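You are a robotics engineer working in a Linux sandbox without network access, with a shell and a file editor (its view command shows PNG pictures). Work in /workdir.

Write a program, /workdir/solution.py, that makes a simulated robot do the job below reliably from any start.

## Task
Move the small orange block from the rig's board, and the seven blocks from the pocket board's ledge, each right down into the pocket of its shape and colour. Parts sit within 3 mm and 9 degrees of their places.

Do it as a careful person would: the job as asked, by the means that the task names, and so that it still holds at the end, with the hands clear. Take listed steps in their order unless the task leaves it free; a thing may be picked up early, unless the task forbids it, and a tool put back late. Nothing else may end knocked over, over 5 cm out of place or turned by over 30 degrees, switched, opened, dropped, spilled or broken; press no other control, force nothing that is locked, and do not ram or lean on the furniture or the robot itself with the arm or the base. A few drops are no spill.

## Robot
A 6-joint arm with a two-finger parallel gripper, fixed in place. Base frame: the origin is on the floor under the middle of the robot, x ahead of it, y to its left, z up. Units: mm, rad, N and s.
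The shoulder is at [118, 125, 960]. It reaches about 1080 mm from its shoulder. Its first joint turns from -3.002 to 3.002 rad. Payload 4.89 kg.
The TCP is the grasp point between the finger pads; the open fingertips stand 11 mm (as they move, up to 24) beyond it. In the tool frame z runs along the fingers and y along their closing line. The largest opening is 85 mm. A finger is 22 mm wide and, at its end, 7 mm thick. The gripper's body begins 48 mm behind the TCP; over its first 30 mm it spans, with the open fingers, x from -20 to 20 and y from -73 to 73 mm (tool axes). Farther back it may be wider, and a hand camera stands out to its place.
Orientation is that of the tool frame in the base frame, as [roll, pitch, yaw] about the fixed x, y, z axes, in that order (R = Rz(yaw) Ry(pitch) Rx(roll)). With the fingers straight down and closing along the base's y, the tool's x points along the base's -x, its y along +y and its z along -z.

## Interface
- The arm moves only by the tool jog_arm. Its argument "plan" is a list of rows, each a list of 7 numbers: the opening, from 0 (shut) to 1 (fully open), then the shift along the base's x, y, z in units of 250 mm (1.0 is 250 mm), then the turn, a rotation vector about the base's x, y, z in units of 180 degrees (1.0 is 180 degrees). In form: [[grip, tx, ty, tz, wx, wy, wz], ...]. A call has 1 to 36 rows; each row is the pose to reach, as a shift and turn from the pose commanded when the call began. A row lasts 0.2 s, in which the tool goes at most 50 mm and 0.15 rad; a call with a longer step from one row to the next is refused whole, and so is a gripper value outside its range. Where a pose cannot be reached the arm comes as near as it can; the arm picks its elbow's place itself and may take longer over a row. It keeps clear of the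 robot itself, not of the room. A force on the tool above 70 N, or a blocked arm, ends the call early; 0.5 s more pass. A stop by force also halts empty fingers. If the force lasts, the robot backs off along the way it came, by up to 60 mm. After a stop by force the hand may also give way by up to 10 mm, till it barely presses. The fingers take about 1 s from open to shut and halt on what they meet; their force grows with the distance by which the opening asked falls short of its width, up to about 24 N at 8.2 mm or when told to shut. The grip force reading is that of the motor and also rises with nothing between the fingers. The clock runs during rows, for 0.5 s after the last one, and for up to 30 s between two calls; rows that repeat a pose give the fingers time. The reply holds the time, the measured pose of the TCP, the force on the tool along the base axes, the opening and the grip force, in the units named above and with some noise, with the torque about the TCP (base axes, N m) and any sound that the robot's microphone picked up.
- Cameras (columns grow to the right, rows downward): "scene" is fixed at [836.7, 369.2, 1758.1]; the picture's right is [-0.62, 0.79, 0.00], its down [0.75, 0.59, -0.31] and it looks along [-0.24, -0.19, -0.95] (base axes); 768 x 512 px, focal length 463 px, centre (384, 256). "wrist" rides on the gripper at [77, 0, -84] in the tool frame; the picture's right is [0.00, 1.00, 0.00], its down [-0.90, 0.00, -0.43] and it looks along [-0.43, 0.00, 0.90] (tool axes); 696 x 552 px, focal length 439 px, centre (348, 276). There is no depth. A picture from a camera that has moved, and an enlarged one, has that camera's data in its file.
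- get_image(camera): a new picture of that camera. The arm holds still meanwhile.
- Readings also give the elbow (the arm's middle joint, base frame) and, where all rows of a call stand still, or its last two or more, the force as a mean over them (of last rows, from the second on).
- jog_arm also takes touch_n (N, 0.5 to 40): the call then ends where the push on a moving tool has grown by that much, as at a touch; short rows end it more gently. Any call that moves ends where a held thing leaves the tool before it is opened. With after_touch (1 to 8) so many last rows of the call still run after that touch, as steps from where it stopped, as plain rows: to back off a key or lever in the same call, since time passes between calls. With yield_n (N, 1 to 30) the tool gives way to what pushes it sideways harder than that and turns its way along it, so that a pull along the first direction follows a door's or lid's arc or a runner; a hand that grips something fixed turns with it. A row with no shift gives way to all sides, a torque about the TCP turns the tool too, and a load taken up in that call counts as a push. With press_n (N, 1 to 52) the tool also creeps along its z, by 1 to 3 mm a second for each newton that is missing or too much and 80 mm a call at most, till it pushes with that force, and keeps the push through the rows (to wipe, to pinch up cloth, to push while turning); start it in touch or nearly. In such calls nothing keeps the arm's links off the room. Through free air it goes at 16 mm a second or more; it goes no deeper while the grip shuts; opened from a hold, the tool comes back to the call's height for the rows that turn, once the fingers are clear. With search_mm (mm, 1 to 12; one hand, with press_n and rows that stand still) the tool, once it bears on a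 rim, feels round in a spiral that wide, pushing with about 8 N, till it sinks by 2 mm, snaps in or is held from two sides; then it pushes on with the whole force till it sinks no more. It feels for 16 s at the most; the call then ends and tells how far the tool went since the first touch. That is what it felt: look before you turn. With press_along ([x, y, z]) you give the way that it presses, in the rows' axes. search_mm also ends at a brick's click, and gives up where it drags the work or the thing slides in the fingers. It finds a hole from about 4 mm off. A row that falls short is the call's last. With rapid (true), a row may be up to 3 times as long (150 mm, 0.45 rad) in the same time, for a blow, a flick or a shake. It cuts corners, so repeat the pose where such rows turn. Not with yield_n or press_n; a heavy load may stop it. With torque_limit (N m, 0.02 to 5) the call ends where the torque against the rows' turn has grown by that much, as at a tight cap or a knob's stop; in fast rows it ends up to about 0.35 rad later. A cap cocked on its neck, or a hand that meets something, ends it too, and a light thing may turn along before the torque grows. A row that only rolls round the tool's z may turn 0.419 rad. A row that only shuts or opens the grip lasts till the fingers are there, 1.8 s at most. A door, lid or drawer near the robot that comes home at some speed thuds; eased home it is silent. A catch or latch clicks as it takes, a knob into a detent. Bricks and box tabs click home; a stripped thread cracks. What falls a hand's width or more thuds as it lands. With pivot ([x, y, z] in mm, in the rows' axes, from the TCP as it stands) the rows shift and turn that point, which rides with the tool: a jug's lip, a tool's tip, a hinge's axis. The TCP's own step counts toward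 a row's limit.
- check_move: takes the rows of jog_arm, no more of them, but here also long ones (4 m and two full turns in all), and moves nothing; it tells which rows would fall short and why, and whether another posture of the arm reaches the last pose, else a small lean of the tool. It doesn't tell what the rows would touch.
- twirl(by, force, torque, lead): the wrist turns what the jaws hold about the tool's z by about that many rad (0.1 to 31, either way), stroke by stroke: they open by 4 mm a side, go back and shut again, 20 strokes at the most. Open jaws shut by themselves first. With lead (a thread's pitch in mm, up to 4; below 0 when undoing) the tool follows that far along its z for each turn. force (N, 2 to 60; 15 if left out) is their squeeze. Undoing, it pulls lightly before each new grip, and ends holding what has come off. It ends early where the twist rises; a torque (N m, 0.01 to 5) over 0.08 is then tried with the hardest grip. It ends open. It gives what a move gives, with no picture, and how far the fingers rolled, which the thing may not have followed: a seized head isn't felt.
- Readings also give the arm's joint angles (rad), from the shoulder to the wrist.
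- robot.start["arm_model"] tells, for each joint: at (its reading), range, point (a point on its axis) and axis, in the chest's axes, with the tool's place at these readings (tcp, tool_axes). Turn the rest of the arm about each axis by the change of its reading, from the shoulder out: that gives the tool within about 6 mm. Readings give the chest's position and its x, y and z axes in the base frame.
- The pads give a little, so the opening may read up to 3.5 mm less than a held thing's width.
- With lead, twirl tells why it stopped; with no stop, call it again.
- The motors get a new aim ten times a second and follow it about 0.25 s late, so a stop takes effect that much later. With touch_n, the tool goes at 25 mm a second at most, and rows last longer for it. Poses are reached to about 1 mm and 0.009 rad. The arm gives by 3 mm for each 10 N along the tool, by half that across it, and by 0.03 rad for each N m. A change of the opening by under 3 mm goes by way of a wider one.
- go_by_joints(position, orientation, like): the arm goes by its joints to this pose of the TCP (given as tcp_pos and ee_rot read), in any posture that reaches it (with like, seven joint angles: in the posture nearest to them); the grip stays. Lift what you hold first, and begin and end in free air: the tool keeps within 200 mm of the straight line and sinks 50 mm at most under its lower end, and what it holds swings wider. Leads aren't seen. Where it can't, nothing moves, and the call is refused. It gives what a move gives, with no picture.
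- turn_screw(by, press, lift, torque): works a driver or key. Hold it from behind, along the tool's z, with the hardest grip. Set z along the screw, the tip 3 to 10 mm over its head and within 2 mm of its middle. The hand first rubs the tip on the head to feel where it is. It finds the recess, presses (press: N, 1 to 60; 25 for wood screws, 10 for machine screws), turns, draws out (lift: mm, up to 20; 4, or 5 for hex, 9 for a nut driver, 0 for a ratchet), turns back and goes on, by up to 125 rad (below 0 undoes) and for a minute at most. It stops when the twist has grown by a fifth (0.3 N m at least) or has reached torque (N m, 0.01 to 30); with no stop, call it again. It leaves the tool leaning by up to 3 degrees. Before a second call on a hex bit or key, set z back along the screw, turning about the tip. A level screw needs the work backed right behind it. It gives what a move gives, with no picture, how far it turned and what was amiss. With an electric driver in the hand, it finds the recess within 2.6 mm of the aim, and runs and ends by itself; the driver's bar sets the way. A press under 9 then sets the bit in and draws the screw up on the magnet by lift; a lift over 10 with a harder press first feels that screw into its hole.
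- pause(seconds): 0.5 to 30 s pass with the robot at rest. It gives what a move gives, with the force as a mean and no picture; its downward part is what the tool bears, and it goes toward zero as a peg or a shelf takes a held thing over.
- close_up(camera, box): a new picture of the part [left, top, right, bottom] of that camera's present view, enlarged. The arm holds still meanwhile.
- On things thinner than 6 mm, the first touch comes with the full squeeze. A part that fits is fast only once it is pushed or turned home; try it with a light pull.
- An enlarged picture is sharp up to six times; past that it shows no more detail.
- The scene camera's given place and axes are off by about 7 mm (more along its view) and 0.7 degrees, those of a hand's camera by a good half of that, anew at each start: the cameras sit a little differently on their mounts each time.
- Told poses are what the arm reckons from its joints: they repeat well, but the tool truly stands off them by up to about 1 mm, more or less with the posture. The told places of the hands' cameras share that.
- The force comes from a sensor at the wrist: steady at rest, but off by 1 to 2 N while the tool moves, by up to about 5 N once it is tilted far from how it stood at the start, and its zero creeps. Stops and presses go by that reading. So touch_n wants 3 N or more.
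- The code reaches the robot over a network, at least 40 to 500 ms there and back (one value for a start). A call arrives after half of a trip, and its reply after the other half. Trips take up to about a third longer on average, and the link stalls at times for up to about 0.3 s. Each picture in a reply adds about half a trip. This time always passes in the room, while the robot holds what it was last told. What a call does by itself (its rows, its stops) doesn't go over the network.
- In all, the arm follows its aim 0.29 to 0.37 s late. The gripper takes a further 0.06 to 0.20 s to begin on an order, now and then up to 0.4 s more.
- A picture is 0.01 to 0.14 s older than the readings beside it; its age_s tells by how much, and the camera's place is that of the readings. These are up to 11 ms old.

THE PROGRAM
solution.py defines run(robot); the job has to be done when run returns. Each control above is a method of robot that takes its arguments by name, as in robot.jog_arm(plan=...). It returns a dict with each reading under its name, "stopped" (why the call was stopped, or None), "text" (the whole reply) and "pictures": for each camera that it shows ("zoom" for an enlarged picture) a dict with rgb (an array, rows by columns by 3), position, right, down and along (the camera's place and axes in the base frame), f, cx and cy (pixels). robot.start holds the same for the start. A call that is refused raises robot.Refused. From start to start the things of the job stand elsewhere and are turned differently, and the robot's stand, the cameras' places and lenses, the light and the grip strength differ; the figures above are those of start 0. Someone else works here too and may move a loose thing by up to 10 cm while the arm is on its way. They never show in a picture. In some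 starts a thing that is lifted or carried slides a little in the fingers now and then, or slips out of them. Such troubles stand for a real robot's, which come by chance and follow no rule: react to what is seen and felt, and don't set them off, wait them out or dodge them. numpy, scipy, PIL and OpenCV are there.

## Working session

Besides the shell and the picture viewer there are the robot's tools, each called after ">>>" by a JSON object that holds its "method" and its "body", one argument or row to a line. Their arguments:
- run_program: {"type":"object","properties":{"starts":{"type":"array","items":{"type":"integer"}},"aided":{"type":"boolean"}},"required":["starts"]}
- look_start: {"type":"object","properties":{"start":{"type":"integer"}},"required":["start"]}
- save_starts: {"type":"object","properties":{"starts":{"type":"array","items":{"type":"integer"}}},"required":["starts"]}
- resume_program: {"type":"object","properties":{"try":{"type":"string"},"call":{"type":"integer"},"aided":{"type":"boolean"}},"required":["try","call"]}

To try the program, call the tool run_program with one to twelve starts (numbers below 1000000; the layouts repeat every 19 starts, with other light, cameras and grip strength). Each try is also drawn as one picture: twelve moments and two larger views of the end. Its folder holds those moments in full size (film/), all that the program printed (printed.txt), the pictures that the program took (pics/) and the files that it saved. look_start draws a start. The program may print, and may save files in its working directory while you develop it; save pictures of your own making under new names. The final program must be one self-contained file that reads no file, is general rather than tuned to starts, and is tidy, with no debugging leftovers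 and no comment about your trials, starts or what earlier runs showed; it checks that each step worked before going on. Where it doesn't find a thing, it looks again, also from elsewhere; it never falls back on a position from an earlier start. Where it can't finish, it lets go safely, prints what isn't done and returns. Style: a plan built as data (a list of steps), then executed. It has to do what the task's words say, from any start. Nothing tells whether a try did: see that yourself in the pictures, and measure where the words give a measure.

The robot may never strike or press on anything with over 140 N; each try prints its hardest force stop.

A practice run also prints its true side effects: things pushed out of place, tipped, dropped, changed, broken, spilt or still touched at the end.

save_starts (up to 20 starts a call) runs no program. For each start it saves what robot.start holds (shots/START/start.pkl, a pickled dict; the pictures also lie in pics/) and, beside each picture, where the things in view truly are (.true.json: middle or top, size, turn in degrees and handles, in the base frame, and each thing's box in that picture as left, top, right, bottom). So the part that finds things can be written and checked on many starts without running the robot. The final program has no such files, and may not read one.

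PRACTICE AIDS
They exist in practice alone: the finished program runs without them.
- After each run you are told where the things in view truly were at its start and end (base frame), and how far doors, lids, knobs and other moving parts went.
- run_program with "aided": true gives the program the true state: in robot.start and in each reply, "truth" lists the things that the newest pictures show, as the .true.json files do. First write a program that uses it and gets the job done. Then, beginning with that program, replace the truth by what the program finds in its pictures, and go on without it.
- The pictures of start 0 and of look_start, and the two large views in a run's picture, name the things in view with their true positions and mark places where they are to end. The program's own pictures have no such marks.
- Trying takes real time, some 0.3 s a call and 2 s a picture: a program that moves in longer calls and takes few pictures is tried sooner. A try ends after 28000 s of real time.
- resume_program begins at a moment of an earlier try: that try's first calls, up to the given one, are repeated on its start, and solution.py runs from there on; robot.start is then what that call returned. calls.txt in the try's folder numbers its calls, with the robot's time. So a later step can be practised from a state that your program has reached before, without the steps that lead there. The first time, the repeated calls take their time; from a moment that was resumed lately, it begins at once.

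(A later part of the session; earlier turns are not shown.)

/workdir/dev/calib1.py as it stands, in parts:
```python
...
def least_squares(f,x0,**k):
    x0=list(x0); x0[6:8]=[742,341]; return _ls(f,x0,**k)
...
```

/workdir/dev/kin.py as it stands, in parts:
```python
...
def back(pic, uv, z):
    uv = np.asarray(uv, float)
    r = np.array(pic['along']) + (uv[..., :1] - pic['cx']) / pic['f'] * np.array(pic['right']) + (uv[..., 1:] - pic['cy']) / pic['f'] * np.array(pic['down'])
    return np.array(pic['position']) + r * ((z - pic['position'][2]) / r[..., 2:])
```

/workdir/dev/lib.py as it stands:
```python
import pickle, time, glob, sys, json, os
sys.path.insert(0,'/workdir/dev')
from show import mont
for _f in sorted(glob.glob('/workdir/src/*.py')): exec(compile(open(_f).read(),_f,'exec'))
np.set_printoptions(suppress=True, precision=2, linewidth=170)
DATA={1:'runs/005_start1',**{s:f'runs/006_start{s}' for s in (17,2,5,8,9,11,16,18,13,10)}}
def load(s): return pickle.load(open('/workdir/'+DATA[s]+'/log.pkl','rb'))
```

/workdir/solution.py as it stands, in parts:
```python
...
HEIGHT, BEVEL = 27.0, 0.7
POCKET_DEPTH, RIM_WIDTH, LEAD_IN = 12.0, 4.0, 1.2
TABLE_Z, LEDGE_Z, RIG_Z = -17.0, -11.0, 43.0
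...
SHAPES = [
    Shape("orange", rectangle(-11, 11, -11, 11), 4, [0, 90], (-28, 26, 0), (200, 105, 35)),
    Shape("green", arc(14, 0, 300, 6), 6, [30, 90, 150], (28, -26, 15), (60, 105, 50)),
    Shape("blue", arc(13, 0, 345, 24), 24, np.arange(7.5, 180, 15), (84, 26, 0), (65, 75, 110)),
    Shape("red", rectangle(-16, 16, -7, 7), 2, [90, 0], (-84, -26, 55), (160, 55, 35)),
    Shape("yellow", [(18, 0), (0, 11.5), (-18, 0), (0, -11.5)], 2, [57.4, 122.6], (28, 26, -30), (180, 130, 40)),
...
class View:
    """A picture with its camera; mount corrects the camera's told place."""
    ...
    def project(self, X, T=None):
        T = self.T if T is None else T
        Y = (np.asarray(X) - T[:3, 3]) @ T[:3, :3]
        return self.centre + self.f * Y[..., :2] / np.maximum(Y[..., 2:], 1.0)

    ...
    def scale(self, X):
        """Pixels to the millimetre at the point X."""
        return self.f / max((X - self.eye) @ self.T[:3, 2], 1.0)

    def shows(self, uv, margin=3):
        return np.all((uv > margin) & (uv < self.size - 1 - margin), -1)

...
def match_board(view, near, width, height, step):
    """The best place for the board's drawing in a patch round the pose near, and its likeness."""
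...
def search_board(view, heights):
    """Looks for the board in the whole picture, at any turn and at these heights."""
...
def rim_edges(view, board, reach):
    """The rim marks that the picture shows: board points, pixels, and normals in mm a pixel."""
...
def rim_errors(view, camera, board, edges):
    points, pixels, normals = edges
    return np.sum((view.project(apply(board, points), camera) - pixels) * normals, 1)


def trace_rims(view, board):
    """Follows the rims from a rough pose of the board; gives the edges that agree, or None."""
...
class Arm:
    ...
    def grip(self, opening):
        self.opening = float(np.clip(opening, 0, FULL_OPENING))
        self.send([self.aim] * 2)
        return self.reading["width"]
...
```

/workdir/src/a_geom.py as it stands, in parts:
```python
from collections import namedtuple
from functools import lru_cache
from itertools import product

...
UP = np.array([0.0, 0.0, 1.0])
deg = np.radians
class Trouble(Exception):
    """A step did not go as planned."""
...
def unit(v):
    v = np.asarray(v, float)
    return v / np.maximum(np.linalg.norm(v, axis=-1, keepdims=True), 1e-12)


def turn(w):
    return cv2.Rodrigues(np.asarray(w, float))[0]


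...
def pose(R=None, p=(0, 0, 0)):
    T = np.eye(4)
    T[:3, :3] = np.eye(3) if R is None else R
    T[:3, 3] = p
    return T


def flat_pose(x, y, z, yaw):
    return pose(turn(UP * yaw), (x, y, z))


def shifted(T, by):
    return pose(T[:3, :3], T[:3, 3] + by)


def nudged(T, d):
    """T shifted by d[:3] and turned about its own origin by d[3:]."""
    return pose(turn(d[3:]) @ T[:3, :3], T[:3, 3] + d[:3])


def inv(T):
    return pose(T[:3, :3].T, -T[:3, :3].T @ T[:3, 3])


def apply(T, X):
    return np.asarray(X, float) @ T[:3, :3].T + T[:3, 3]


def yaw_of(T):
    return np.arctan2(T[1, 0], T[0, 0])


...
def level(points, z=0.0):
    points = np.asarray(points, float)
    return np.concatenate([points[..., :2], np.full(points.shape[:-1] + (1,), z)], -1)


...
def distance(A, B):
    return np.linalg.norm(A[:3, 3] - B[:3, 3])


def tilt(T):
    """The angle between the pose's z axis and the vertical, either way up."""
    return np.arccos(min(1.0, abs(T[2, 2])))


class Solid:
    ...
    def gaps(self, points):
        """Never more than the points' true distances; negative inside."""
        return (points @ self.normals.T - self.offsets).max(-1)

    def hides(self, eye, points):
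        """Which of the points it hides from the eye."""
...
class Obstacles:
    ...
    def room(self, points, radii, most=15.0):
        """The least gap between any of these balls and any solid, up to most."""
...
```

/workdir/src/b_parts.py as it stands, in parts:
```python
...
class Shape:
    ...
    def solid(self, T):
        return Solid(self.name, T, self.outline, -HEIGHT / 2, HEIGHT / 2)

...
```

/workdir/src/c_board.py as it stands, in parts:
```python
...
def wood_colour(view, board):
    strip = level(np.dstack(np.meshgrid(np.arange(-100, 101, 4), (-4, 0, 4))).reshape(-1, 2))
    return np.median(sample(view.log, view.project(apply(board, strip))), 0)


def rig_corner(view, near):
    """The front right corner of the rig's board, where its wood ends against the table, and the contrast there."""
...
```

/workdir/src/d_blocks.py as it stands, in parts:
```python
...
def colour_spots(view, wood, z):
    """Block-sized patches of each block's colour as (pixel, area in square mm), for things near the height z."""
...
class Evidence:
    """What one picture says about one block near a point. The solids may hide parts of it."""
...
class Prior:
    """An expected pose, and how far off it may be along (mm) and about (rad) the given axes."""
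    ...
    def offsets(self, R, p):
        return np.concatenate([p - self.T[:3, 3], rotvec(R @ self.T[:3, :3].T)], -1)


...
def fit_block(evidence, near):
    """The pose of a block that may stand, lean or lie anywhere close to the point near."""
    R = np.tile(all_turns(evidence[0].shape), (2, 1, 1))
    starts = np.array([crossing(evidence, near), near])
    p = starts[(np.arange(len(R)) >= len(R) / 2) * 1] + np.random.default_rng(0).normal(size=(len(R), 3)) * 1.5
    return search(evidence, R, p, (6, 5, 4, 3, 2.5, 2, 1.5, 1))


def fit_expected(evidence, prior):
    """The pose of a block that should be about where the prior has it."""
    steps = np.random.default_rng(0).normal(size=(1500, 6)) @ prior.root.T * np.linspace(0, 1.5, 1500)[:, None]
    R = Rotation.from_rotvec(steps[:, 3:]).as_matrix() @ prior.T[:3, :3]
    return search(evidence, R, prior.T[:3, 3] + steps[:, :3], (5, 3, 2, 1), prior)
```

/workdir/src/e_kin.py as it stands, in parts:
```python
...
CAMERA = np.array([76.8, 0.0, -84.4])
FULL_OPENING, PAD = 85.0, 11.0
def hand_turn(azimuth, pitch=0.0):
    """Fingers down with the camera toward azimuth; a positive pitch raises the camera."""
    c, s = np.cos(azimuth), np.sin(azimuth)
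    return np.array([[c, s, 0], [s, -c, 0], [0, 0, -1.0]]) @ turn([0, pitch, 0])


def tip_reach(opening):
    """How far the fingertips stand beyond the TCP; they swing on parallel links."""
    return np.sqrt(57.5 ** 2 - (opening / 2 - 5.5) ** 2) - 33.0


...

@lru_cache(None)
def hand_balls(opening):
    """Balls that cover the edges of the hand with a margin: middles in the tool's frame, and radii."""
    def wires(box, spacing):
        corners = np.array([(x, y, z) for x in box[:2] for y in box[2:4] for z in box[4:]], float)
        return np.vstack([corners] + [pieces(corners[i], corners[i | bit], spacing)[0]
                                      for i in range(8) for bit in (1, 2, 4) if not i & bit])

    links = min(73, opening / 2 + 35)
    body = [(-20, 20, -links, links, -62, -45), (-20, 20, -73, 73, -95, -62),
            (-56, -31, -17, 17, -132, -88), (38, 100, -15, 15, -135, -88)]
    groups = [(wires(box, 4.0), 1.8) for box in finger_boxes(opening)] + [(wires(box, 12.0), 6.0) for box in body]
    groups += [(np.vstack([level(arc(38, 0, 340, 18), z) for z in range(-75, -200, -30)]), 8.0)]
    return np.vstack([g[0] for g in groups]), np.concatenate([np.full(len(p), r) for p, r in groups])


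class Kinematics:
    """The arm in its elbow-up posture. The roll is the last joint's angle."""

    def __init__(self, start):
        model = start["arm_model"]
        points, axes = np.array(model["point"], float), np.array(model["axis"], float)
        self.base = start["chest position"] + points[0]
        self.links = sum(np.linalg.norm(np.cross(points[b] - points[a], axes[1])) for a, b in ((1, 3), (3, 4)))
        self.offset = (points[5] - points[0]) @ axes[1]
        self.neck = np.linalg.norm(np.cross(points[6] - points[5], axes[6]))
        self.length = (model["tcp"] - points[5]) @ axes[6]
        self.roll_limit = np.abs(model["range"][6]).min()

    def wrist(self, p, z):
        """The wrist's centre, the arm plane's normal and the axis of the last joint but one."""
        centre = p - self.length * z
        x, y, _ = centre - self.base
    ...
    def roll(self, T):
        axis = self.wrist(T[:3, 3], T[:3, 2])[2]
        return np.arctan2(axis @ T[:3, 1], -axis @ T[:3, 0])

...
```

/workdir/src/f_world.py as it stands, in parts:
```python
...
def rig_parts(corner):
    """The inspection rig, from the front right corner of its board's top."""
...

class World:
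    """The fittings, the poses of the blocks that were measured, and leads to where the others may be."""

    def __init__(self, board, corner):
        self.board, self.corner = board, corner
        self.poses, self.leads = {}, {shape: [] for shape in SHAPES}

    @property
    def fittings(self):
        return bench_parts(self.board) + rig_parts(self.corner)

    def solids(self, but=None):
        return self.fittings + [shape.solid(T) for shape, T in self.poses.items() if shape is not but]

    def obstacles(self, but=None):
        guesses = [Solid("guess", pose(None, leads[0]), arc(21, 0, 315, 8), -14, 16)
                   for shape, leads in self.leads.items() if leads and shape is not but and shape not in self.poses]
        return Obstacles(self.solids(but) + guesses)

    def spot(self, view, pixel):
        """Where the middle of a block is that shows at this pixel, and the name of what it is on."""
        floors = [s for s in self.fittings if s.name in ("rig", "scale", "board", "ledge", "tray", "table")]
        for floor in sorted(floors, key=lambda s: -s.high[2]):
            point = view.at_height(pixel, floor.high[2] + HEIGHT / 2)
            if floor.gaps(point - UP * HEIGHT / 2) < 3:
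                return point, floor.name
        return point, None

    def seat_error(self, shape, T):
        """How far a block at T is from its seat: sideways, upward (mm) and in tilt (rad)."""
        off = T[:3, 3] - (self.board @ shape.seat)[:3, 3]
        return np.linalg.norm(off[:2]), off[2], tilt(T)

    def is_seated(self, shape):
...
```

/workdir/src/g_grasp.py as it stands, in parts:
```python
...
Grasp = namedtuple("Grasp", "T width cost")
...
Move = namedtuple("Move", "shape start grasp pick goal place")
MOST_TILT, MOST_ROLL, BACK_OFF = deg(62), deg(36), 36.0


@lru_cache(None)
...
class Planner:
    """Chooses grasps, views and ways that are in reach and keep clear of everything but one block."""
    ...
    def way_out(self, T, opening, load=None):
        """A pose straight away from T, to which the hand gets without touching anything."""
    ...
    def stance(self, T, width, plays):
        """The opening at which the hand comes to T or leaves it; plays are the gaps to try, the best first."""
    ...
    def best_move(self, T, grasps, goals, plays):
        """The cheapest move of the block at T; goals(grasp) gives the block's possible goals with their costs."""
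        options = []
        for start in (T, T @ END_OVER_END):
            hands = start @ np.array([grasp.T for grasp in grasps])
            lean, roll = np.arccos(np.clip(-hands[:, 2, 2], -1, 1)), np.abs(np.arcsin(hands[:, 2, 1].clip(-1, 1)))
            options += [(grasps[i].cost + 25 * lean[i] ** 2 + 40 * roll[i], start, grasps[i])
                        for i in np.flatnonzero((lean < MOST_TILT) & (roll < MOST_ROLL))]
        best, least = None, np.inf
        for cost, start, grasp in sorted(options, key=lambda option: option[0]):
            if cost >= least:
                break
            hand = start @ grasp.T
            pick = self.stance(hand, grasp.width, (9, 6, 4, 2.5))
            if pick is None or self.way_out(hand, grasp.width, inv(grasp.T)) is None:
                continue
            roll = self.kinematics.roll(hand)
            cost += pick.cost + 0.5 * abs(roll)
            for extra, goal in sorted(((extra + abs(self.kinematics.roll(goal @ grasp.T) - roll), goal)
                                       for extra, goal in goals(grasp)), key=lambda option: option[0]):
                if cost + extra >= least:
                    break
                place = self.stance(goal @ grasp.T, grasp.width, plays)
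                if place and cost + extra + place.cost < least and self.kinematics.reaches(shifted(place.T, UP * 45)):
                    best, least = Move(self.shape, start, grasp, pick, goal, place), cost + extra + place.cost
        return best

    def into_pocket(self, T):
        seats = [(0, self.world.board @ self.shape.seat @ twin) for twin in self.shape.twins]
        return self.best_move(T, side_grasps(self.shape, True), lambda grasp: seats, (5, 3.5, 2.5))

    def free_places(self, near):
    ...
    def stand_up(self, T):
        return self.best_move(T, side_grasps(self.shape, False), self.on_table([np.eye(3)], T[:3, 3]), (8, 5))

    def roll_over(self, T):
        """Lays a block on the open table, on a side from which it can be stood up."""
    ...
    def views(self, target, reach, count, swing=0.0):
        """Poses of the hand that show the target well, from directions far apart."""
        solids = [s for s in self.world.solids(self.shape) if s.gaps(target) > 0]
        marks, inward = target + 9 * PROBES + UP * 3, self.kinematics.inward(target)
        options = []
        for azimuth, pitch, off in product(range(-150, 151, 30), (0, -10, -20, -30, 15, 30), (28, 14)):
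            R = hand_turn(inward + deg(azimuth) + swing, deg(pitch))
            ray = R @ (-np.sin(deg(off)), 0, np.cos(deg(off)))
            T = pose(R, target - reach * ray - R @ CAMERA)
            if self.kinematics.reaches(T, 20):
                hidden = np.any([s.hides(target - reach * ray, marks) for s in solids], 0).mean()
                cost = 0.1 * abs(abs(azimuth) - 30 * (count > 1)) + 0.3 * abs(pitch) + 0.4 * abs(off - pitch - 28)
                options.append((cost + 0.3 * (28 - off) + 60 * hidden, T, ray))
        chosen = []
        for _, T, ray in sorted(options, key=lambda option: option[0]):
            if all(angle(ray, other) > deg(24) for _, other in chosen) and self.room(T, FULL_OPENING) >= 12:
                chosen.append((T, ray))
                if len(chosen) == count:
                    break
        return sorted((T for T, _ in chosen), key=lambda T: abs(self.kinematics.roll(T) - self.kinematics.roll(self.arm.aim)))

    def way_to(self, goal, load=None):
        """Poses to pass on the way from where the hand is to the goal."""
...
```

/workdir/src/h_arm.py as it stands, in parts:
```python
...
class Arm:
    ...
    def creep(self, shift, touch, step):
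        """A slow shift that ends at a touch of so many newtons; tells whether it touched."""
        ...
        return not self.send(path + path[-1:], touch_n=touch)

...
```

```bash
cd /workdir; python - <<'E'
p='src/g_grasp.py'; s=open(p).read()
a=s.index("@lru_cache(None)\ndef side_grasps"); b=s.index("@lru_cache(None)\ndef end_grasps")
s=s[:a]+'''@lru_cache(None)
def side_grasps(shape, into_pocket):
    """Poses of the hand, in the block's frame, that pinch its sides from the upper end.

    The pads' ends cross the line of contact `low` under that end, `shift` off their own middles.
    """
    grasps = []
    for direction, cost in shape.pinches.items():
        across = np.array([np.cos(deg(direction)), np.sin(deg(direction)), 0])
        sideways = np.cross(across, UP)
        depth, side = level(shape.outline) @ across, level(shape.outline) @ sideways
        faces = [side[np.abs(depth - end) < 0.3] for end in (depth.min(), depth.max())]
        first, last = max(f.min() for f in faces), min(f.max() for f in faces)
        middle, width = (across * (depth.min() + depth.max()) + sideways * (first + last)) / 2, np.ptp(depth)
        if into_pocket:
            choices = product((0, 10, 20, 30, 35, 40), (12, 10, 8, 6), (0, 5), (0,))
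        else:
            choices = product((0, 20, 40, 48, 55, 62), (8, 12, 16, 20), (0, 5, -5), {0, max(0, (last - first) / 2 - 3)})
        for pitch, low, shift, aside in choices:
            lean = np.sin(deg(pitch))
            if (shift or aside) and not pitch or into_pocket and low + (PAD - shift) * lean > 12.8:
                continue
            held = min(low, (PAD + shift) / max(lean, 0.01), 14)
            price = cost + 3 * (14 - held) + 0.2 * abs(shift) + aside + (0.5 if into_pocket else 0.1) * pitch
            for sign, way in product((1, -1), (1, -1) if pitch else (1,)):
                R = np.column_stack([-sign * sideways, sign * across, -UP]) @ turn([0, way * deg(pitch), 0])
                tip = middle + UP * (HEIGHT / 2 - low) + way * (R[:, 0] * shift + sign * sideways * aside)
                grasps.append(Grasp(pose(R, tip - R[:, 2] * tip_reach(width)), width, price))
    return grasps


'''+s[b:]
s=s.replace('''        seats = [(0, self.world.board @ self.shape.seat @ twin) for twin in self.shape.twins]
        return self.best_move(T, side_grasps(self.shape, True), lambda grasp: seats, (5, 3.5, 2.5))''','''        seats = [(0, self.world.board @ self.shape.seat @ twin) for twin in self.shape.twins]
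        if tilt(T) < deg(50):
            return self.best_move(T, side_grasps(self.shape, True), lambda grasp: seats, POCKET_PLAYS)''')
s=s.replace("T[:3, 3]), (8, 5))","T[:3, 3]), TABLE_PLAYS)")
s=s.replace("self.stance(hand, grasp.width, (9, 6, 4, 2.5))","self.stance(hand, grasp.width, PICK_PLAYS)")
s=s.replace('''MOST_TILT, MOST_ROLL, BACK_OFF = deg(62), deg(36), 36.0
''','''MOST_TILT, MOST_ROLL, BACK_OFF = deg(62), deg(36), 36.0
PICK_PLAYS, POCKET_PLAYS, TABLE_PLAYS = (9, 6, 4, 2.5), (5, 3.5, 2.5), (8, 5, 3)
''')
s=s.replace('''            R = hand_turn(inward + deg(azimuth) + swing, deg(pitch))
            ray = R @ (-np.sin(deg(off)), 0, np.cos(deg(off)))
            T = pose(R, target - reach * ray - R @ CAMERA)
''','''            T = looking_at(target, reach, inward + deg(azimuth) + swing, deg(pitch), deg(off))
            ray = unit(target - apply(T, CAMERA))
''')
s=s.replace('''        return sorted((T for T, _ in chosen), key=lambda T: abs(self.kinematics.roll(T) - self.kinematics.roll(self.arm.aim)))
''','''        roll = self.kinematics.roll
        return sorted((T for T, _ in chosen), key=lambda T: abs(roll(T) - roll(self.arm.aim)))
''')
s+='''
    def go(self, goal, load=None):
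        for T in self.way_to(goal, load):
            self.arm.move(T, 45.0 if load is None else 30.0)
'''
open(p,'w').write(s)
p='src/e_kin.py'; s=open(p).read()
s=s.replace('''def tip_reach(''','''def looking_at(target, reach, azimuth, pitch, off):
    """The hand's pose in which the camera has the target at this reach, at the angle off from the tool's axis."""
    R = hand_turn(azimuth, pitch)
    return pose(R, target - R @ (CAMERA + reach * np.array([-np.sin(off), 0, np.cos(off)])))


def tip_reach(''')
open(p,'w').write(s)
p='src/f_world.py'; s=open(p).read()
s=s.replace('''        self.board, self.corner = board, corner
''','''        self.board, self.corner = board, inv(board) @ corner
''')
s=s.replace("rig_parts(self.corner)","rig_parts(self.board @ self.corner)")
s=s.replace("pose(None, leads[0])","pose(None, leads[0].point)")
s=s.replace('''class World:''','''Lead = namedtuple("Lead", "doubt point")


class World:''')
open(p,'w').write(s)
E
cat > src/i_scout.py <<'E'


# ---------------------------------------------------------------- finding things

CALIBRATION_VIEWS = [(0, 0, -60), (0, 0, 60), (70, -24, 0), (70, 18, 0), (-70, 18, 0), (-70, -24, 0)]
NEAR_PLACES = [(130, -150, TABLE_Z), (-50, -160, TABLE_Z), (-230, -150, TABLE_Z)]
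FAR_PLACES = [(-200, 0, 0), (-90, 130, RIG_Z), (40, 130, TABLE_Z), (40, -20, 0), (230, -40, 0), (260, -220, TABLE_Z),
              (60, -230, TABLE_Z), (-140, -230, TABLE_Z), (-350, -200, TABLE_Z)]


def convincing(fit):
    return fit.score > 0.45 and fit.share > 0.55


class Scout:
    """Finds the board, the rig and the blocks, and keeps the world up to date."""

    def __init__(self, arm):
        self.arm, self.world, self.wood = arm, None, None

    def planner(self, shape=None):
        return Planner(self.arm, self.world, shape)

    def find_board(self):
        picture = self.arm.robot.start["pictures"]["scene"]
        for swing in (-0.4, 0.8, None):
            view = View(picture)
            likeness, board = search_board(view, (700, 780, 860))
            if likeness > 0.7:
                self.world = World(board, rig_corner(view, board @ pose(None, (-50, 90, RIG_Z)))[1])
                return
            if swing:
                pivot = pose(None, self.arm.kinematics.base)
                self.arm.move(pivot @ flat_pose(0, 0, 0, swing) @ inv(pivot) @ self.arm.aim)
                picture = self.arm.robot.get_image(camera="scene")["pictures"]["scene"]
        raise Trouble("the pocket board was not found")

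    def calibrate(self):
        """Measures the board's pose and the hand camera's mount from the pockets' rims."""
        arm, world = self.arm, self.world
        inward = arm.kinematics.inward(world.board[:3, 3])
        arm.grip(FULL_OPENING)
        self.planner().go(looking_at(world.board[:3, 3], 270, inward, deg(-8), deg(18)))
        view = arm.picture()
        likeness, board = max((match_board(view, nudged(world.board, [0, 0, dz, 0, 0, yaw]), 340, 220, 2.0)
                               for dz in range(-45, 46, 5) for yaw in deg([-3, -1.5, 0, 1.5, 3])), key=lambda f: f[0])
        if likeness < 0.5:
            raise Trouble("the hand's camera does not show the pocket board")
        world.board, sightings = board, []
        for swing in (0, 25):
            for azimuth, pitch, along in CALIBRATION_VIEWS:
                T = looking_at(apply(board, (along, 0, 0)), 235, inward + deg(azimuth + swing), deg(pitch), deg(20))
                if self.planner().room(T, FULL_OPENING) >= 12:
                    self.planner().go(T)
                    view = arm.picture()
                    edges = trace_rims(view, match_board(view, board, 280, 160, 1.0)[1])
                    sightings += [(view, edges)] if edges else []
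            if len(sightings) >= 5:
                mount, board, error = calibrate(sightings, board)
                print("   cal", len(sightings), arm.mount @ mount[:, 3], board[:3, 3], np.degrees(yaw_of(board)), error)  # dev
                if error < 0.35:
                    arm.mount, world.board = mount, board
                    for view, _ in sightings:
                        view.T = view.told @ mount
                    self.wood = np.median([wood_colour(view, board) for view, _ in sightings], 0)
                    return
        raise Trouble("the pocket board could not be measured")

    def glance(self, place, reach=310, swing=0.0):
        """A wide picture of a place given in the board's frame; its spots become leads."""
        point = apply(self.world.board, place)
        for T in self.planner().views(point, reach, 1, swing):
            self.planner().go(T)
            view = self.arm.picture()
            self.note(view, point[2] + HEIGHT / 2)
            return view

    def survey(self):
        for place in NEAR_PLACES:
            self.glance(place)

    def find_rig(self):
        world = self.world
        for swing in (0.0, 0.5, -0.5):
            view = self.glance(apply(world.corner, (-35, 35, 0)), 260, swing)
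            contrast, corner = rig_corner(view, world.board @ world.corner) if view else (0, None)
            if contrast > 0.4 and distance(corner, world.board @ world.corner) < 15:
                print("   rig", contrast, world.corner[:3, 3], (inv(world.board) @ corner)[:3, 3])  # dev
                world.corner = inv(world.board) @ corner
                return
        print("The rig's place is known from the scene camera only.")

    def note(self, view, z):
        """Turns the patches of the blocks' colours into leads."""
        world = self.world
        for shape, spots in zip(SHAPES, colour_spots(view, self.wood, z).values()):
            for pixel, area in spots:
                point, floor = world.spot(view, pixel)
                x, y, _ = apply(inv(world.board), point)
                odd = {"table": 0, "ledge": 0, "board": 0.5, "rig": 2 * (shape.name != "orange" or x < -200)}
                doubt = (abs(np.log(area / 650)) + odd.get(floor, 2) + 1.5 * (floor == "table" and y > -20)
                         + max(0, abs(x + 50) - 300) / 50 + 0.3 * (not view.shows(pixel, 40)))
                leads = world.leads[shape]
                same = [lead for lead in leads if np.linalg.norm(lead.point - point) < 25]
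                if floor and doubt < 4:
                    best = min(same + [Lead(doubt, point)], key=lambda lead: lead.doubt)
                    leads[:] = sorted([lead for lead in leads if not any(lead is s for s in same)] + [best],
                                      key=lambda lead: lead.doubt)

    def evidence(self, view, shape, near):
        return Evidence(view, shape, near, self.wood, self.world.solids(shape))

    def study(self, shape, point, swing):
        """Looks at a point from two sides and measures the blocks round it; tells whether the shape is one."""
        world, shots = self.world, []
        for T in self.planner(shape).views(point, 180, 2, swing):
            self.planner().go(T)
            shots.append((self.arm.picture(), self.arm.picture(point, 2.5)))
            self.note(shots[-1][0], point[2])
        if len(shots) < 2:
            world.leads[shape] = [lead for lead in world.leads[shape] if np.linalg.norm(lead.point - point) > 25]
            return False

        def close(place):
            return np.linalg.norm(place - point) < 85

        for other in [s for s in SHAPES if s is not shape and not world.is_seated(s)] + [shape]:
            places = [lead.point for lead in world.leads[other] if close(lead.point)][:2]
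            world.leads[other] = [lead for lead in world.leads[other] if not close(lead.point)]
            if other in world.poses and close(world.poses[other][:3, 3]):
                places.append(world.poses.pop(other)[:3, 3])
            for near in places + [point] * (other is shape):
                views = [zoom if zoom.shows(zoom.project(near), 24 * zoom.scale(near)) else wide for wide, zoom in shots]
                fit = fit_block([self.evidence(view, other, near) for view in views], near)
                print(f"   fit {other.name} {apply(inv(world.board), fit.T[:3, 3]).round(1)} tilt {np.degrees(tilt(fit.T)):.0f} score {fit.score:.2f} share {fit.share:.2f}", "" if convincing(fit) else "NO")  # dev
                if convincing(fit):
                    world.poses[other] = fit.T
                    break
        return shape in world.poses

    def locate(self, shape):
        """The block's pose from fresh pictures. Where it is not found, the search goes further afield."""
        world = self.world
        self.arm.grip(FULL_OPENING)
        last = world.poses.pop(shape, None)
        if last is not None:
            world.leads[shape].insert(0, Lead(0.0, last[:3, 3]))
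        for stage, places in enumerate(([], NEAR_PLACES, FAR_PLACES, NEAR_PLACES + FAR_PLACES)):
            swing = (0.0, 0.25, -0.6, 1.0)[stage]
            for place in places:
                self.glance(place, swing=swing)
                if world.leads[shape] and world.leads[shape][0].doubt < 0.5:
                    break
            for _ in range(4):
                if world.leads[shape] and world.leads[shape][0].doubt < 1.5 + stage:
                    if self.study(shape, world.leads[shape][0].point, swing):
                        return world.poses[shape]
        raise Trouble("it was not found")

    def sight(self, shape, prior):
        """The block's fit to one enlarged picture taken from where the hand is."""
        near = prior.T[:3, 3]
        evidence = [self.evidence(self.arm.picture(near, 2.5), shape, near)]
        fit = fit_expected(evidence, prior)
        print("      sight", shape.name, (prior.offsets(fit.T[:3, :3], fit.T[:3, 3]).reshape(2, 3) @ self.arm.T[:3, :3] * [[1], [57.3]]).ravel().round(2), f"score {fit.score:.2f} share {fit.share:.2f}")  # dev
        return fit
E
cat > src/j_job.py <<'E'


# ---------------------------------------------------------------- the job

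class Job:
    def __init__(self, robot):
        self.arm = Arm(robot)
        self.scout = Scout(self.arm)
        self.held = self.load = None

    @property
    def world(self):
        return self.scout.world

    def seat(self, shape):
        """Brings one block into its pocket, by way of the open table if it can't be gripped for that."""
        for _ in range(6):
            T = self.scout.locate(shape)
            if self.world.is_seated(shape):
                return
            planner = self.scout.planner(shape)
            move = planner.into_pocket(T) or planner.stand_up(T) or planner.roll_over(T)
            if move is None:
                raise Trouble("the hand can't get at it")
            print(f"   move {shape.name} w {move.grasp.width:.1f} cost {move.grasp.cost:.0f} pitch {np.degrees(np.arcsin(move.pick.T[2, 0])):.0f} -> {np.degrees(np.arcsin(move.place.T[2, 0])):.0f} open {move.pick.opening:.0f} {move.place.opening:.0f} t={self.arm.reading['time_s']:.0f}")  # dev
            try:
                self.pick_up(move)
                self.put_down(move.goal)
            except Trouble as trouble:
                print(f"The {shape.name} block: {trouble}.")
                self.let_go()
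            if self.world.is_seated(shape):
                return
        raise Trouble("it did not go in")

    def pick_up(self, move):
        arm, shape, width = self.arm, move.shape, move.grasp.width
        arm.grip(move.pick.opening)
        self.scout.planner().go(move.pick.outside)
        fit = self.scout.sight(shape, Prior(move.start, [1.5, 1.5, 0.5, 0.03, 0.03, 0.06]))
        if not convincing(fit) or distance(fit.T, move.start) > 2.5:
            raise Trouble("it is no longer where it was")
        arm.move(shifted(arm.aim, move.pick.outside[:3, 3] - arm.T[:3, 3]))
        arm.creep(move.pick.T[:3, 3] - arm.T[:3, 3], 6, 5.0)
        if distance(arm.T, move.pick.T) > 2.5:
            raise Trouble("the fingers met something on the way to it")
        arm.grip(width - 10)
        print("      grip", arm.width, round(width, 1), arm.reading["finger_force"], arm.reading["force"], (arm.T[:3, 3] - move.pick.T[:3, 3]).round(2))  # dev
        if not width - 5 < arm.width < width + 3:
            raise Trouble("the fingers did not close on it")
        load = inv(move.grasp.T)
        load[[0, 2], 3] = apply(inv(arm.T), move.start[:3, 3])[[0, 2]]
        arm.holding, self.held, self.load = width, shape, load
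        del self.world.poses[shape]
        outside = self.scout.planner(shape).way_out(move.pick.T, width, inv(move.grasp.T))
        if arm.creep(outside[:3, 3] - move.pick.T[:3, 3], 20, 5.0):
            raise Trouble("it did not come up")

    def look_at_load(self):
        """Measures anew how the block sits between the fingers; gives how far its corners have moved."""
        arm, before = self.arm, self.load
        expected = arm.T @ before
        fit = self.scout.sight(self.held, Prior(expected, [0.5, 0.5, 0.5, 0.015, 0.03, 0.04], arm.T[:3, :3]))
        if not convincing(fit) or distance(fit.T, expected) > 1.2:
            fit = self.scout.sight(self.held, Prior(expected, [4, 0.7, 4, 0.02, 0.25, 0.1], arm.T[:3, :3]))
        if not convincing(fit):
            raise Trouble("it can't be made out between the fingers")
        self.load = inv(arm.T) @ fit.T
        return np.linalg.norm(apply(self.load, self.held.corners) - apply(before, self.held.corners), axis=1).max()

    def put_down(self, goal):
        arm, shape, planner = self.arm, self.held, self.scout.planner(self.held)
        sunk = POCKET_DEPTH if distance(goal, self.world.board @ shape.seat) < 1 else 0.0

        def hand_for(height):
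            return shifted(goal, UP * height) @ inv(self.load)

        planner.go(hand_for(sunk + 28), self.load)
        self.look_at_load()
        for attempt in range(4):
            for _ in range(3):
                place = planner.stance(hand_for(0), arm.holding, POCKET_PLAYS if sunk else TABLE_PLAYS)
                if place is None:
                    raise Trouble("it sits badly between the fingers")
                arm.move(hand_for(sunk + 4), 15.0)
                if self.look_at_load() < 1.2:
                    break
            if sunk: self.dev_rims(shape, goal)  # dev
            foot = (0, 0, -HEIGHT / 2)
            for _ in range(2):
                off = level(apply(goal, foot) - apply(arm.T @ self.load, foot))
                if np.linalg.norm(off) > 0.25:
                    arm.move(shifted(arm.aim, off))
            touched = arm.creep(UP * (goal[2, 3] - (arm.T @ self.load)[2, 3] - (2.5 if sunk else 1.0)), 8 if sunk else 4, 1.5)
            short = (arm.T @ self.load)[2, 3] - goal[2, 3]
            print("      down", touched, "off", off.round(2), "end", (apply(arm.T @ self.load, foot) - apply(goal, foot)).round(2), arm.reading["force"])  # dev
            if short < 2.5:
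                break
            arm.creep(UP * (sunk + 4 - short), 20, 3.0)
        else:
            raise Trouble("it would not go down")
        self.held = None
        self.world.poses[shape] = goal
        arm.grip(place.opening)
        arm.move(shifted(arm.aim, place.outside[:3, 3] - place.T[:3, 3]), 12.0)
        if sunk:
            self.confirm(shape, goal)

    def confirm(self, shape, seat):
        fit = self.scout.sight(shape, Prior(seat, [0.4, 0.4, 3, 0.03, 0.03, 0.03]))
        self.world.poses[shape] = fit.T
        print("      seat", np.round(self.world.seat_error(shape, fit.T), 2))  # dev
        if not convincing(fit):
            del self.world.poses[shape]
            self.world.leads[shape].insert(0, Lead(0.0, seat[:3, 3]))

    def let_go(self):
        """Sets down what is held, opens the hand and draws it back."""
        arm = self.arm
        if self.held:
            self.world.leads[self.held].insert(0, Lead(0.0, self.world.under((arm.T @ self.load)[:3, 3])))
        self.held = None
        arm.grip(max(arm.opening, arm.width + 8))
        outside = self.scout.planner().way_out(arm.T, arm.opening)
        arm.creep(UP * BACK_OFF if outside is None else outside[:3, 3] - arm.T[:3, 3], 15, 5.0)

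    def withdraw(self):
        board = self.world.board
        self.scout.planner().go(pose(hand_turn(self.arm.kinematics.inward(board[:3, 3])), apply(board, (0, -160, 220))))

    def dev_rims(self, shape, goal):  # dev
        view, board = self.arm.picture(), self.world.board  # dev
        e = rim_edges(view, board, 1.5); P = apply(board, e[0])  # dev
        keep = ~np.any([s.hides(view.eye, P + UP * .5) for s in view.fingers + [shape.solid(self.arm.T @ self.load)] + self.world.solids()], 0) & (np.linalg.norm(P - goal[:3, 3], axis=1) < 80)  # dev
        e = tuple(x[keep] for x in e)  # dev
        f = least_squares(lambda d: rim_errors(view, view.T, shifted(board, level(d)), e), np.zeros(2), loss="cauchy", f_scale=0.2)  # dev
        print("      rims", keep.sum(), (level(f.x) @ self.arm.T[:3, :3]).round(2), np.median(np.abs(f.fun)).round(2))  # dev


def run(robot):
    job = Job(robot)
    scout = job.scout
    plan = [("find the pocket board", scout.find_board), ("measure the pocket board", scout.calibrate),
            ("look over the table", scout.survey), ("find the rig", scout.find_rig)]
    plan += [(f"seat the {shape.name} block", partial(job.seat, shape)) for shape in SHAPES]
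    plan += [("take the hand away", job.withdraw)]
    for name, step in plan:
        try:
            step()
            print("done:", name)
        except Trouble as trouble:
            print(f"could not {name}: {trouble}")
E
python - <<'E'
p='/workdir/src/a_geom.py'; s=open(p).read()
s=s.replace("from functools import lru_cache\n","from functools import lru_cache, partial\n"); open(p,'w').write(s)
p='/workdir/src/f_world.py'; s=open(p).read()
a=s.index("    def spot("); b=s.index("    def seat_error")
s=s[:a]+'''    def landing(self, line):
        """Where a line, given as a point for each height, first meets a block's middle, and on what."""
        floors = [s for s in self.fittings if s.name in ("rig", "scale", "board", "ledge", "tray", "table")]
        for floor in sorted(floors, key=lambda s: -s.high[2]):
            point = line(floor.high[2] + HEIGHT / 2)
            if floor.gaps(point - UP * HEIGHT / 2) < 3:
                return point, floor.name
        return point, None

    def under(self, point):
        return self.landing(partial(level, point))[0]

'''+s[b:]
open(p,'w').write(s)
p='/workdir/src/i_scout.py'; s=open(p).read()
s=s.replace("world.spot(view, pixel)","world.landing(partial(view.at_height, pixel))"); open(p,'w').write(s)
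E
cat > dev/build.sh <<'E'
#!/bin/bash
# dev/build.sh [final | tail.py]
cd /workdir
if [ "$1" = final ]; then cat src/*.py | grep -v '# dev$' | cat -s > /tmp/s.py; cat src/*.py | grep -v '# dev$' > solution.py
else (cat src/*.py; echo 'np.set_printoptions(suppress=True, precision=2, linewidth=170)'; [ -n "$1" ] && cat "$1") > solution.py; fi
python -c "import ast;ast.parse(open('solution.py').read())" && wc -l solution.py
E
chmod +x dev/build.sh; dev/build.sh; python dev/t11.py 5 8 11 16 17 18 | grep -v "red into"
```

```text
1451 solution.py
start 5 [-49.  85.]
   orange into_pocket views 2 w22 cost 18 pick open 18 c0 pitch -10.0 roll 0 place open 10 c0 pitch -10.0 t 0.04 0.04
   purple stand_up views 2 w28 cost 30 pick open 18 c1 pitch -43.0 roll 0 place open 16 c2 pitch 48.0 t 0.12 0.32
   pink stand_up views 2 w30 cost 29 pick open 18 c1 pitch 51.0 roll -8 place open 16 c0 pitch -40.0 t 0.11 0.64
start 8 [-50.02  92.  ]
   orange into_pocket views 2 w22 cost 18 pick open 18 c0 pitch -9.0 roll -0 place open 10 c0 pitch -10.0 t 0.05 0.08
   white stand_up views 2 w18 cost 16 pick open 18 c8 pitch -32.0 roll -24 place open 16 c0 pitch 55.0 t 0.12 0.87
start 11 [-78.04  91.27]
   orange into_pocket views 2 w22 cost 18 pick open 18 c0 pitch -10.0 roll 0 place open 10 c0 pitch -10.0 t 0.05 0.07
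   yellow into_pocket views 2 w19 cost 12 pick open 18 c0 pitch -1.0 roll 1 place open 10 c0 pitch 0.0 t 0.12 0.07
   blue stand_up views 2 w26 cost 4 pick open 18 c0 pitch -49.0 roll -0 place open 16 c0 pitch 40.0 t 0.12 0.59
start 16 [-50.89  86.97]
   white stand_up views 2 w32 cost 39 pick open 18 c0 pitch 49.0 roll -0 place open 16 c0 pitch -40.0 t 0.13 0.63
start 17 [-32.01  90.63]
   orange into_pocket views 2 w22 cost 36 pick open 18 c4 pitch -35.0 roll -0 place open 10 c2 pitch -35.0 t 0.03 0.07
start 18 [-36.94  88.45]
   orange into_pocket views 2 w22 cost 18 pick open 18 c0 pitch -10.0 roll -0 place open 10 c0 pitch -10.0 t 0.05 0.07
   yellow stand_up views 2 w19 cost 27 pick open 5 c20 pitch -37.0 roll 24 place open 16 c0 pitch 48.0 t 0.13 0.29
```

>>> {"method": "run_program", "body": {
  "starts": [1],
  "aided": true
}}

```text
start 1: the program ran to its end; ended at 378 s after 231 calls; force stops 0; side effects: none; picture: runs/008_start1/film.png
truly, at the start (base frame, mm): small orange block middle [674.0, 526.0, 833.0], turned 15.0 degrees; green six-sided block middle [355.0, 420.0, 773.0], turned 115.0 degrees; blue round block middle [391.0, 374.0, 773.0], turned 54.0 degrees; red oblong block middle [426.0, 409.0, 773.0], turned 178.0 degrees; yellow diamond block middle [430.0, 316.0, 773.0], turned 65.0 degrees; purple five-sided block middle [570.0, 339.0, 779.0], turned -70.0 degrees; white tapered block middle [539.0, 231.0, 773.0], turned 135.0 degrees; pink half-round block middle [495.0, 186.0, 773.0], turned -158.0 degrees; red reject tray middle [534.0, 518.0, 774.0], turned -45.0 degrees; green pass tray middle [480.0, 572.0, 774.0], turned -45.0 degrees; undersize washer middle [276.0, 670.0, 765.0], turned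 -45.0 degrees; large washer middle [304.0, 700.0, 765.0], turned -45.0 degrees; blue goods tray middle [261.0, 714.0, 771.0], turned -45.0 degrees; hex nut middle [508.0, 709.0, 823.0], turned -32.0 degrees
truly, at the end (base frame, mm): small orange block middle [638.0, 423.0, 777.0], turned 45.0 degrees; green six-sided block middle [640.0, 346.0, 777.0], turned 90.0 degrees; blue round block middle [717.0, 344.0, 777.0], turned 35.0 degrees; red oblong block middle [561.0, 426.0, 777.0], turned -170.0 degrees; yellow diamond block middle [678.0, 383.0, 777.0], turned 104.0 degrees; purple five-sided block middle [680.0, 308.0, 777.0], turned 45.0 degrees; white tapered block middle [599.0, 462.0, 777.0], turned 135.0 degrees; pink half-round block middle [601.0, 387.0, 777.0], turned -104.0 degrees; red reject tray middle [534.0, 518.0, 774.0], turned -45.0 degrees; flat digital scale tare button middle [819.0, 191.0, 779.0], slid to -0.0 (shut 0.0, open 2.0); green pass tray middle [480.0, 572.0, 774.0], turned -45.0 degrees; flat digital scale middle [841.0, 290.0, 769.0], turned -45.0 degrees
truly, parts that move: flat digital scale tare button slides from 0 (shut) to 2 (open) mm: -0 at the start, -0 to -0 on the way, -0 at the end
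4] [0.2, 0.3, 4.0]
      sight yellow [ 0.04 -0.25  0.67 -0.48 -0.67  0.5 ] score 1.06 share 0.92
      seat [ 0.25 -0.67  0.01]
done: seat the yellow block
   fit white [  34.4 -116.4    0.9] tilt 25 score -0.02 share 0.38 NO
   fit purple [-16.6 -82.6   3. ] tilt 1 score 1.24 share 0.89 
   move purple w 22.0 cost 6 pitch -1 -> 0 open 40 32 t=261
      sight purple [-0.15 -0.04 -0.04  0.04 -0.23 -0.26] score 1.32 share 0.94
      grip 22.0 22.0 22.4 [0.6, 0.0, 1.2] [-0.59  0.33  0.18]
      sight purple [-0.48  0.54 -0.26  0.06  0.49  0.21] score 0.98 share 0.74
      sight purple [-0.25  0.08 -0.06  0.29  0.9   0.38] score 1.02 share 0.91
      rims 74 [ 0.09  0.19 -0.  ] 0.09
      down False off [0.49 0.12 0.  ] end [0.31 0.38 0.08] [-0.7, -0.6, 4.7]
      sight purple [ 0.   -0.28  0.5  -0.67  0.88 -0.1 ] score 0.95 share 0.89
      seat [ 0.28 -0.5   0.02]
done: seat the purple block
   fit pink [  39.6 -242.3   -2.7] tilt 1 score 1.41 share 0.83 
   fit white [  38.6 -179.4   -2.5] tilt 1 score 1.02 share 0.83 
   move white w 18.0 cost 6 pitch -1 -> 0 open 36 28 t=303
      sight white [ 0.34  0.15 -0.03  0.37 -0.41 -0.13] score 0.98 share 0.94
      grip 18.0 18.0 24.5 [0.1, 0.5, 0.1] [-0.23  0.1   0.33]
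      sight white [ 0.05  0.29  0.03  0.16 -0.46  0.75] score 0.65 share 0.82
      sight white [-0.04 -0.04 -0.01  0.02 -0.22 -0.04] score 0.52 share 0.86
      rims 69 [-0.26 -0.11 -0.  ] 0.08
      down False off [ 0.41 -0.63  0.  ] end [ 0.8  -0.27 -0.04] [-1.1, -0.1, 3.5]
      sight white [-0.01  0.25 -0.39  0.62 -0.56 -0.19] score 0.56 share 0.92
      seat [0.24 0.39 0.01]
done: seat the white block
   fit pink [  39.7 -242.7   -2.7] tilt 1 score 1.45 share 0.89 
   move pink w 20.0 cost 6 pitch -1 -> 0 open 38 30 t=344
      sight pink [ 0.05 -0.22 -0.08  0.08 -0.37  0.14] score 1.31 share 0.93
      grip 20.0 20.0 21.6 [0.2, 0.5, -0.1] [0.55 0.06 0.21]
      sight pink [-0.38  0.34 -0.14 -0.22 -0.53  1.04] score 1.16 share 0.89
      sight pink [ 0.09  0.16  0.18  0.03 -0.13 -0.06] score 1.20 share 0.89
      rims 98 [0.19 0.07 0.  ] 0.13
      stop: stopped in row 14: the force on the tool changed by as much as was asked; the commanded pose now lies on the row's line, as far along as the tool got 20.0 None
      down True off [-0.16  0.49  0.  ] end [0.16 0.21 0.21] [0.5, 0.1, 0.5]
      sight pink [ 0.07 -0.19 -0.22 -0.21 -0.6  -0.52] score 1.16 share 0.91
      seat [0.2  0.22 0.01]
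done: seat the pink block
done: take the hand away
```

```bash
cd /workdir
cat runs/008_start1/printed.txt | head -80
```

```text
done: find the pocket board
   cal 6 [ 2.56 -1.81 -2.52  1.  ] [640.09 385.16 776.77] -45.11042673214012 0.17011782690714766
done: measure the pocket board
done: look over the table
   rig 0.795705258846283 [-53.07  91.89  43.  ] [-52.04  90.92  43.  ]
done: find the rig
   fit orange [-75.4 124.   57.1] tilt 1 score 1.43 share 0.93 
   move orange w 22.0 cost 6 pitch 1 -> 0 open 40 32 t=51
      sight orange [ 0.05 -0.14 -0.02 -0.16 -0.08 -0.04] score 1.29 share 0.92
      grip 22.0 22.0 23.1 [-0.3, 0.7, 0.2] [-0.14 -0.15 -0.42]
      sight orange [-0.15  0.24 -0.19  0.11  0.78  0.4 ] score 0.80 share 0.85
      sight orange [-0.03  0.45 -0.1   0.05  0.19  0.26] score 0.63 share 0.87
      rims 181 [ 0.01  0.41 -0.  ] 0.08
      down False off [-0.12  0.46  0.  ] end [0.09 0.46 0.38] [-1.7, -0.1, 6.5]
      sight orange [-0.1  -0.03 -0.62  0.07  0.37  0.26] score 0.88 share 0.87
      seat [0.09 0.62 0.01]
done: seat the orange block
   fit blue [-167.8 -183.2   -3.1] tilt 1 score 1.40 share 0.85 
   fit red [-167.  -133.8   -2.5] tilt 1 score 1.40 share 0.82 
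   fit green [-225.2 -176.1   -2.6] tilt 1 score 1.45 share 0.89 
   move green w 24.2 cost 6 pitch -1 -> 0 open 42 34 t=91
      sight green [ 0.13 -0.06  0.01 -0.04 -0.25 -0.29] score 1.36 share 0.94
      grip 24.0 24.2 22.4 [-0.6, 0.5, 1.1] [-0.23 -0.48  1.06]
      sight green [ 0.19  0.4   0.14  0.2  -0.48  0.52] score 1.06 share 0.91
      sight green [-0.05  0.31  0.03  0.11 -0.05  0.18] score 1.04 share 0.90
      rims 135 [-0.23  0.22  0.  ] 0.11
      down False off [0.15 0.22 0.  ] end [-0.02  0.2   0.01] [-1.0, 0.5, 4.5]
      sight green [ 0.08 -0.2   0.78 -0.24 -0.92 -0.16] score 1.17 share 0.91
      seat [ 0.21 -0.78  0.02]
done: seat the green block
   fit red [-166.9 -133.8   -2.6] tilt 1 score 1.41 share 0.81 
   fit yellow [ -98.5 -196.9   -2.5] tilt 2 score 1.30 share 0.81 
   fit white [-135.3 -122.3   -9.6] tilt 81 score -0.05 share 0.39 NO
   fit blue [-167.7 -183.4   -2.7] tilt 1 score 1.41 share 0.88 
   move blue w 25.8 cost 6 pitch -1 -> 0 open 44 36 t=135
      sight blue [-0.16 -0.08 -0.02  0.06 -0.5  -0.19] score 1.41 share 0.92
      grip 25.6 25.8 21.8 [0.1, 0.4, 0.6] [ 0.49 -0.09  0.35]
      sight blue [-0.11  0.52 -0.06 -0.27 -0.36 -0.11] score 1.21 share 0.88
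      sight blue [ 0.17  0.13  0.17 -0.17 -0.1  -0.04] score 1.22 share 0.87
      rims 117 [-0.42  0.21 -0.  ] 0.12
      down False off [-0.19  0.67  0.  ] end [ 0.2   0.45 -0.02] [-0.4, 0.4, 2.5]
      sight blue [ 0.07  0.18  0.47  0.41 -0.77 -0.  ] score 1.14 share 0.89
      seat [ 0.19 -0.47  0.02]
done: seat the blue block
   fit red [-167.2 -133.6   -3.5] tilt 1 score 1.39 share 0.90 
   move red w 14.0 cost 6 pitch -1 -> 0 open 32 24 t=179
      sight red [-0.47 -0.07 -0.08 -0.04 -0.45  0.07] score 1.19 share 0.95
      grip 14.0 14.0 24.0 [0.2, 0.9, 0.2] [-0.47 -0.2   0.18]
      sight red [-0.43  0.46 -0.27  0.21  0.62 -0.2 ] score 0.66 share 0.88
      sight red [-0.06  0.09 -0.08  0.02  0.96 -0.32] score 0.71 share 0.90
      rims 76 [ 0.04 -0.01 -0.  ] 0.08
      down False off [-0.35  0.8   0.  ] end [-0.32  0.39 -0.92] [-0.9, -0.3, 4.9]
      sight red [ 0.08  0.37  0.77  1.07 -0.76  0.4 ] score 0.99 share 0.94
      seat [ 0.38 -0.77  0.02]
done: seat the red block
   fit white [ -64.3 -151.7   12.9] tilt 47 score -0.24 share 0.22 NO
   fit white [ -86.7 -183.3   -6.7] tilt 70 score -0.21 share 0.26 NO
   fit yellow [ -98.7 -196.6   -3. ] tilt 1 score 1.30 share 0.91 
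   move yellow w 19.4 cost 6 pitch -1 -> 0 open 37 29 t=220
      sight yellow [-0.27  0.08 -0.01  0.25 -0.18 -0.13] score 1.25 share 0.95
      grip 19.2 19.4 21.1 [0.0, 0.1, 0.1] [-0.16 -0.27  0.23]
      sight yellow [-0.02  0.15 -0.03  0.2  -0.5   0.03] score 0.89 share 0.93
      sight yellow [ 0.05  0.27  0.04  0.11 -0.04  0.35] score 1.00 share 0.90
      rims 131 [0.09 0.07 0.  ] 0.11
      down False off [-0.21 -0.58  0.  ] end [ 0.34 -0.25 -0.24] [0.2, 0.3, 4.0]
      sight yellow [ 0.04 -0.25  0.67 -0.48 -0.67  0.5 ] score 1.06 share 0.92
      seat [ 0.25 -0.67  0.01]
done: seat the yellow block
   fit white [  34.4 -116.4    0.9] tilt 25 score -0.02 share 0.38 NO
   fit purple [-16.6 -82.6   3. ] tilt 1 score 1.24 share 0.89 
   move purple w 22.0 cost 6 pitch -1 -> 0 open 40 32 t=261
      sight purple [-0.15 -0.04 -0.04  0.04 -0.23 -0.26] score 1.32 share 0.94
      grip 22.0 22.0 22.4 [0.6, 0.0, 1.2] [-0.59  0.33  0.18]
      sight purple [-0.48  0.54 -0.26  0.06  0.49  0.21] score 0.98 share 0.74
      sight purple [-0.25  0.08 -0.06  0.29  0.9   0.38] score 1.02 share 0.91
      rims 74 [ 0.09  0.19 -0.  ] 0.09
      down False off [0.49 0.12 0.  ] end [0.31 0.38 0.08] [-0.7, -0.6, 4.7]
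      sight purple [ 0.   -0.28  0.5  -0.67  0.88 -0.1 ] score 0.95 share 0.89
      seat [ 0.28 -0.5   0.02]
done: seat the purple block
```

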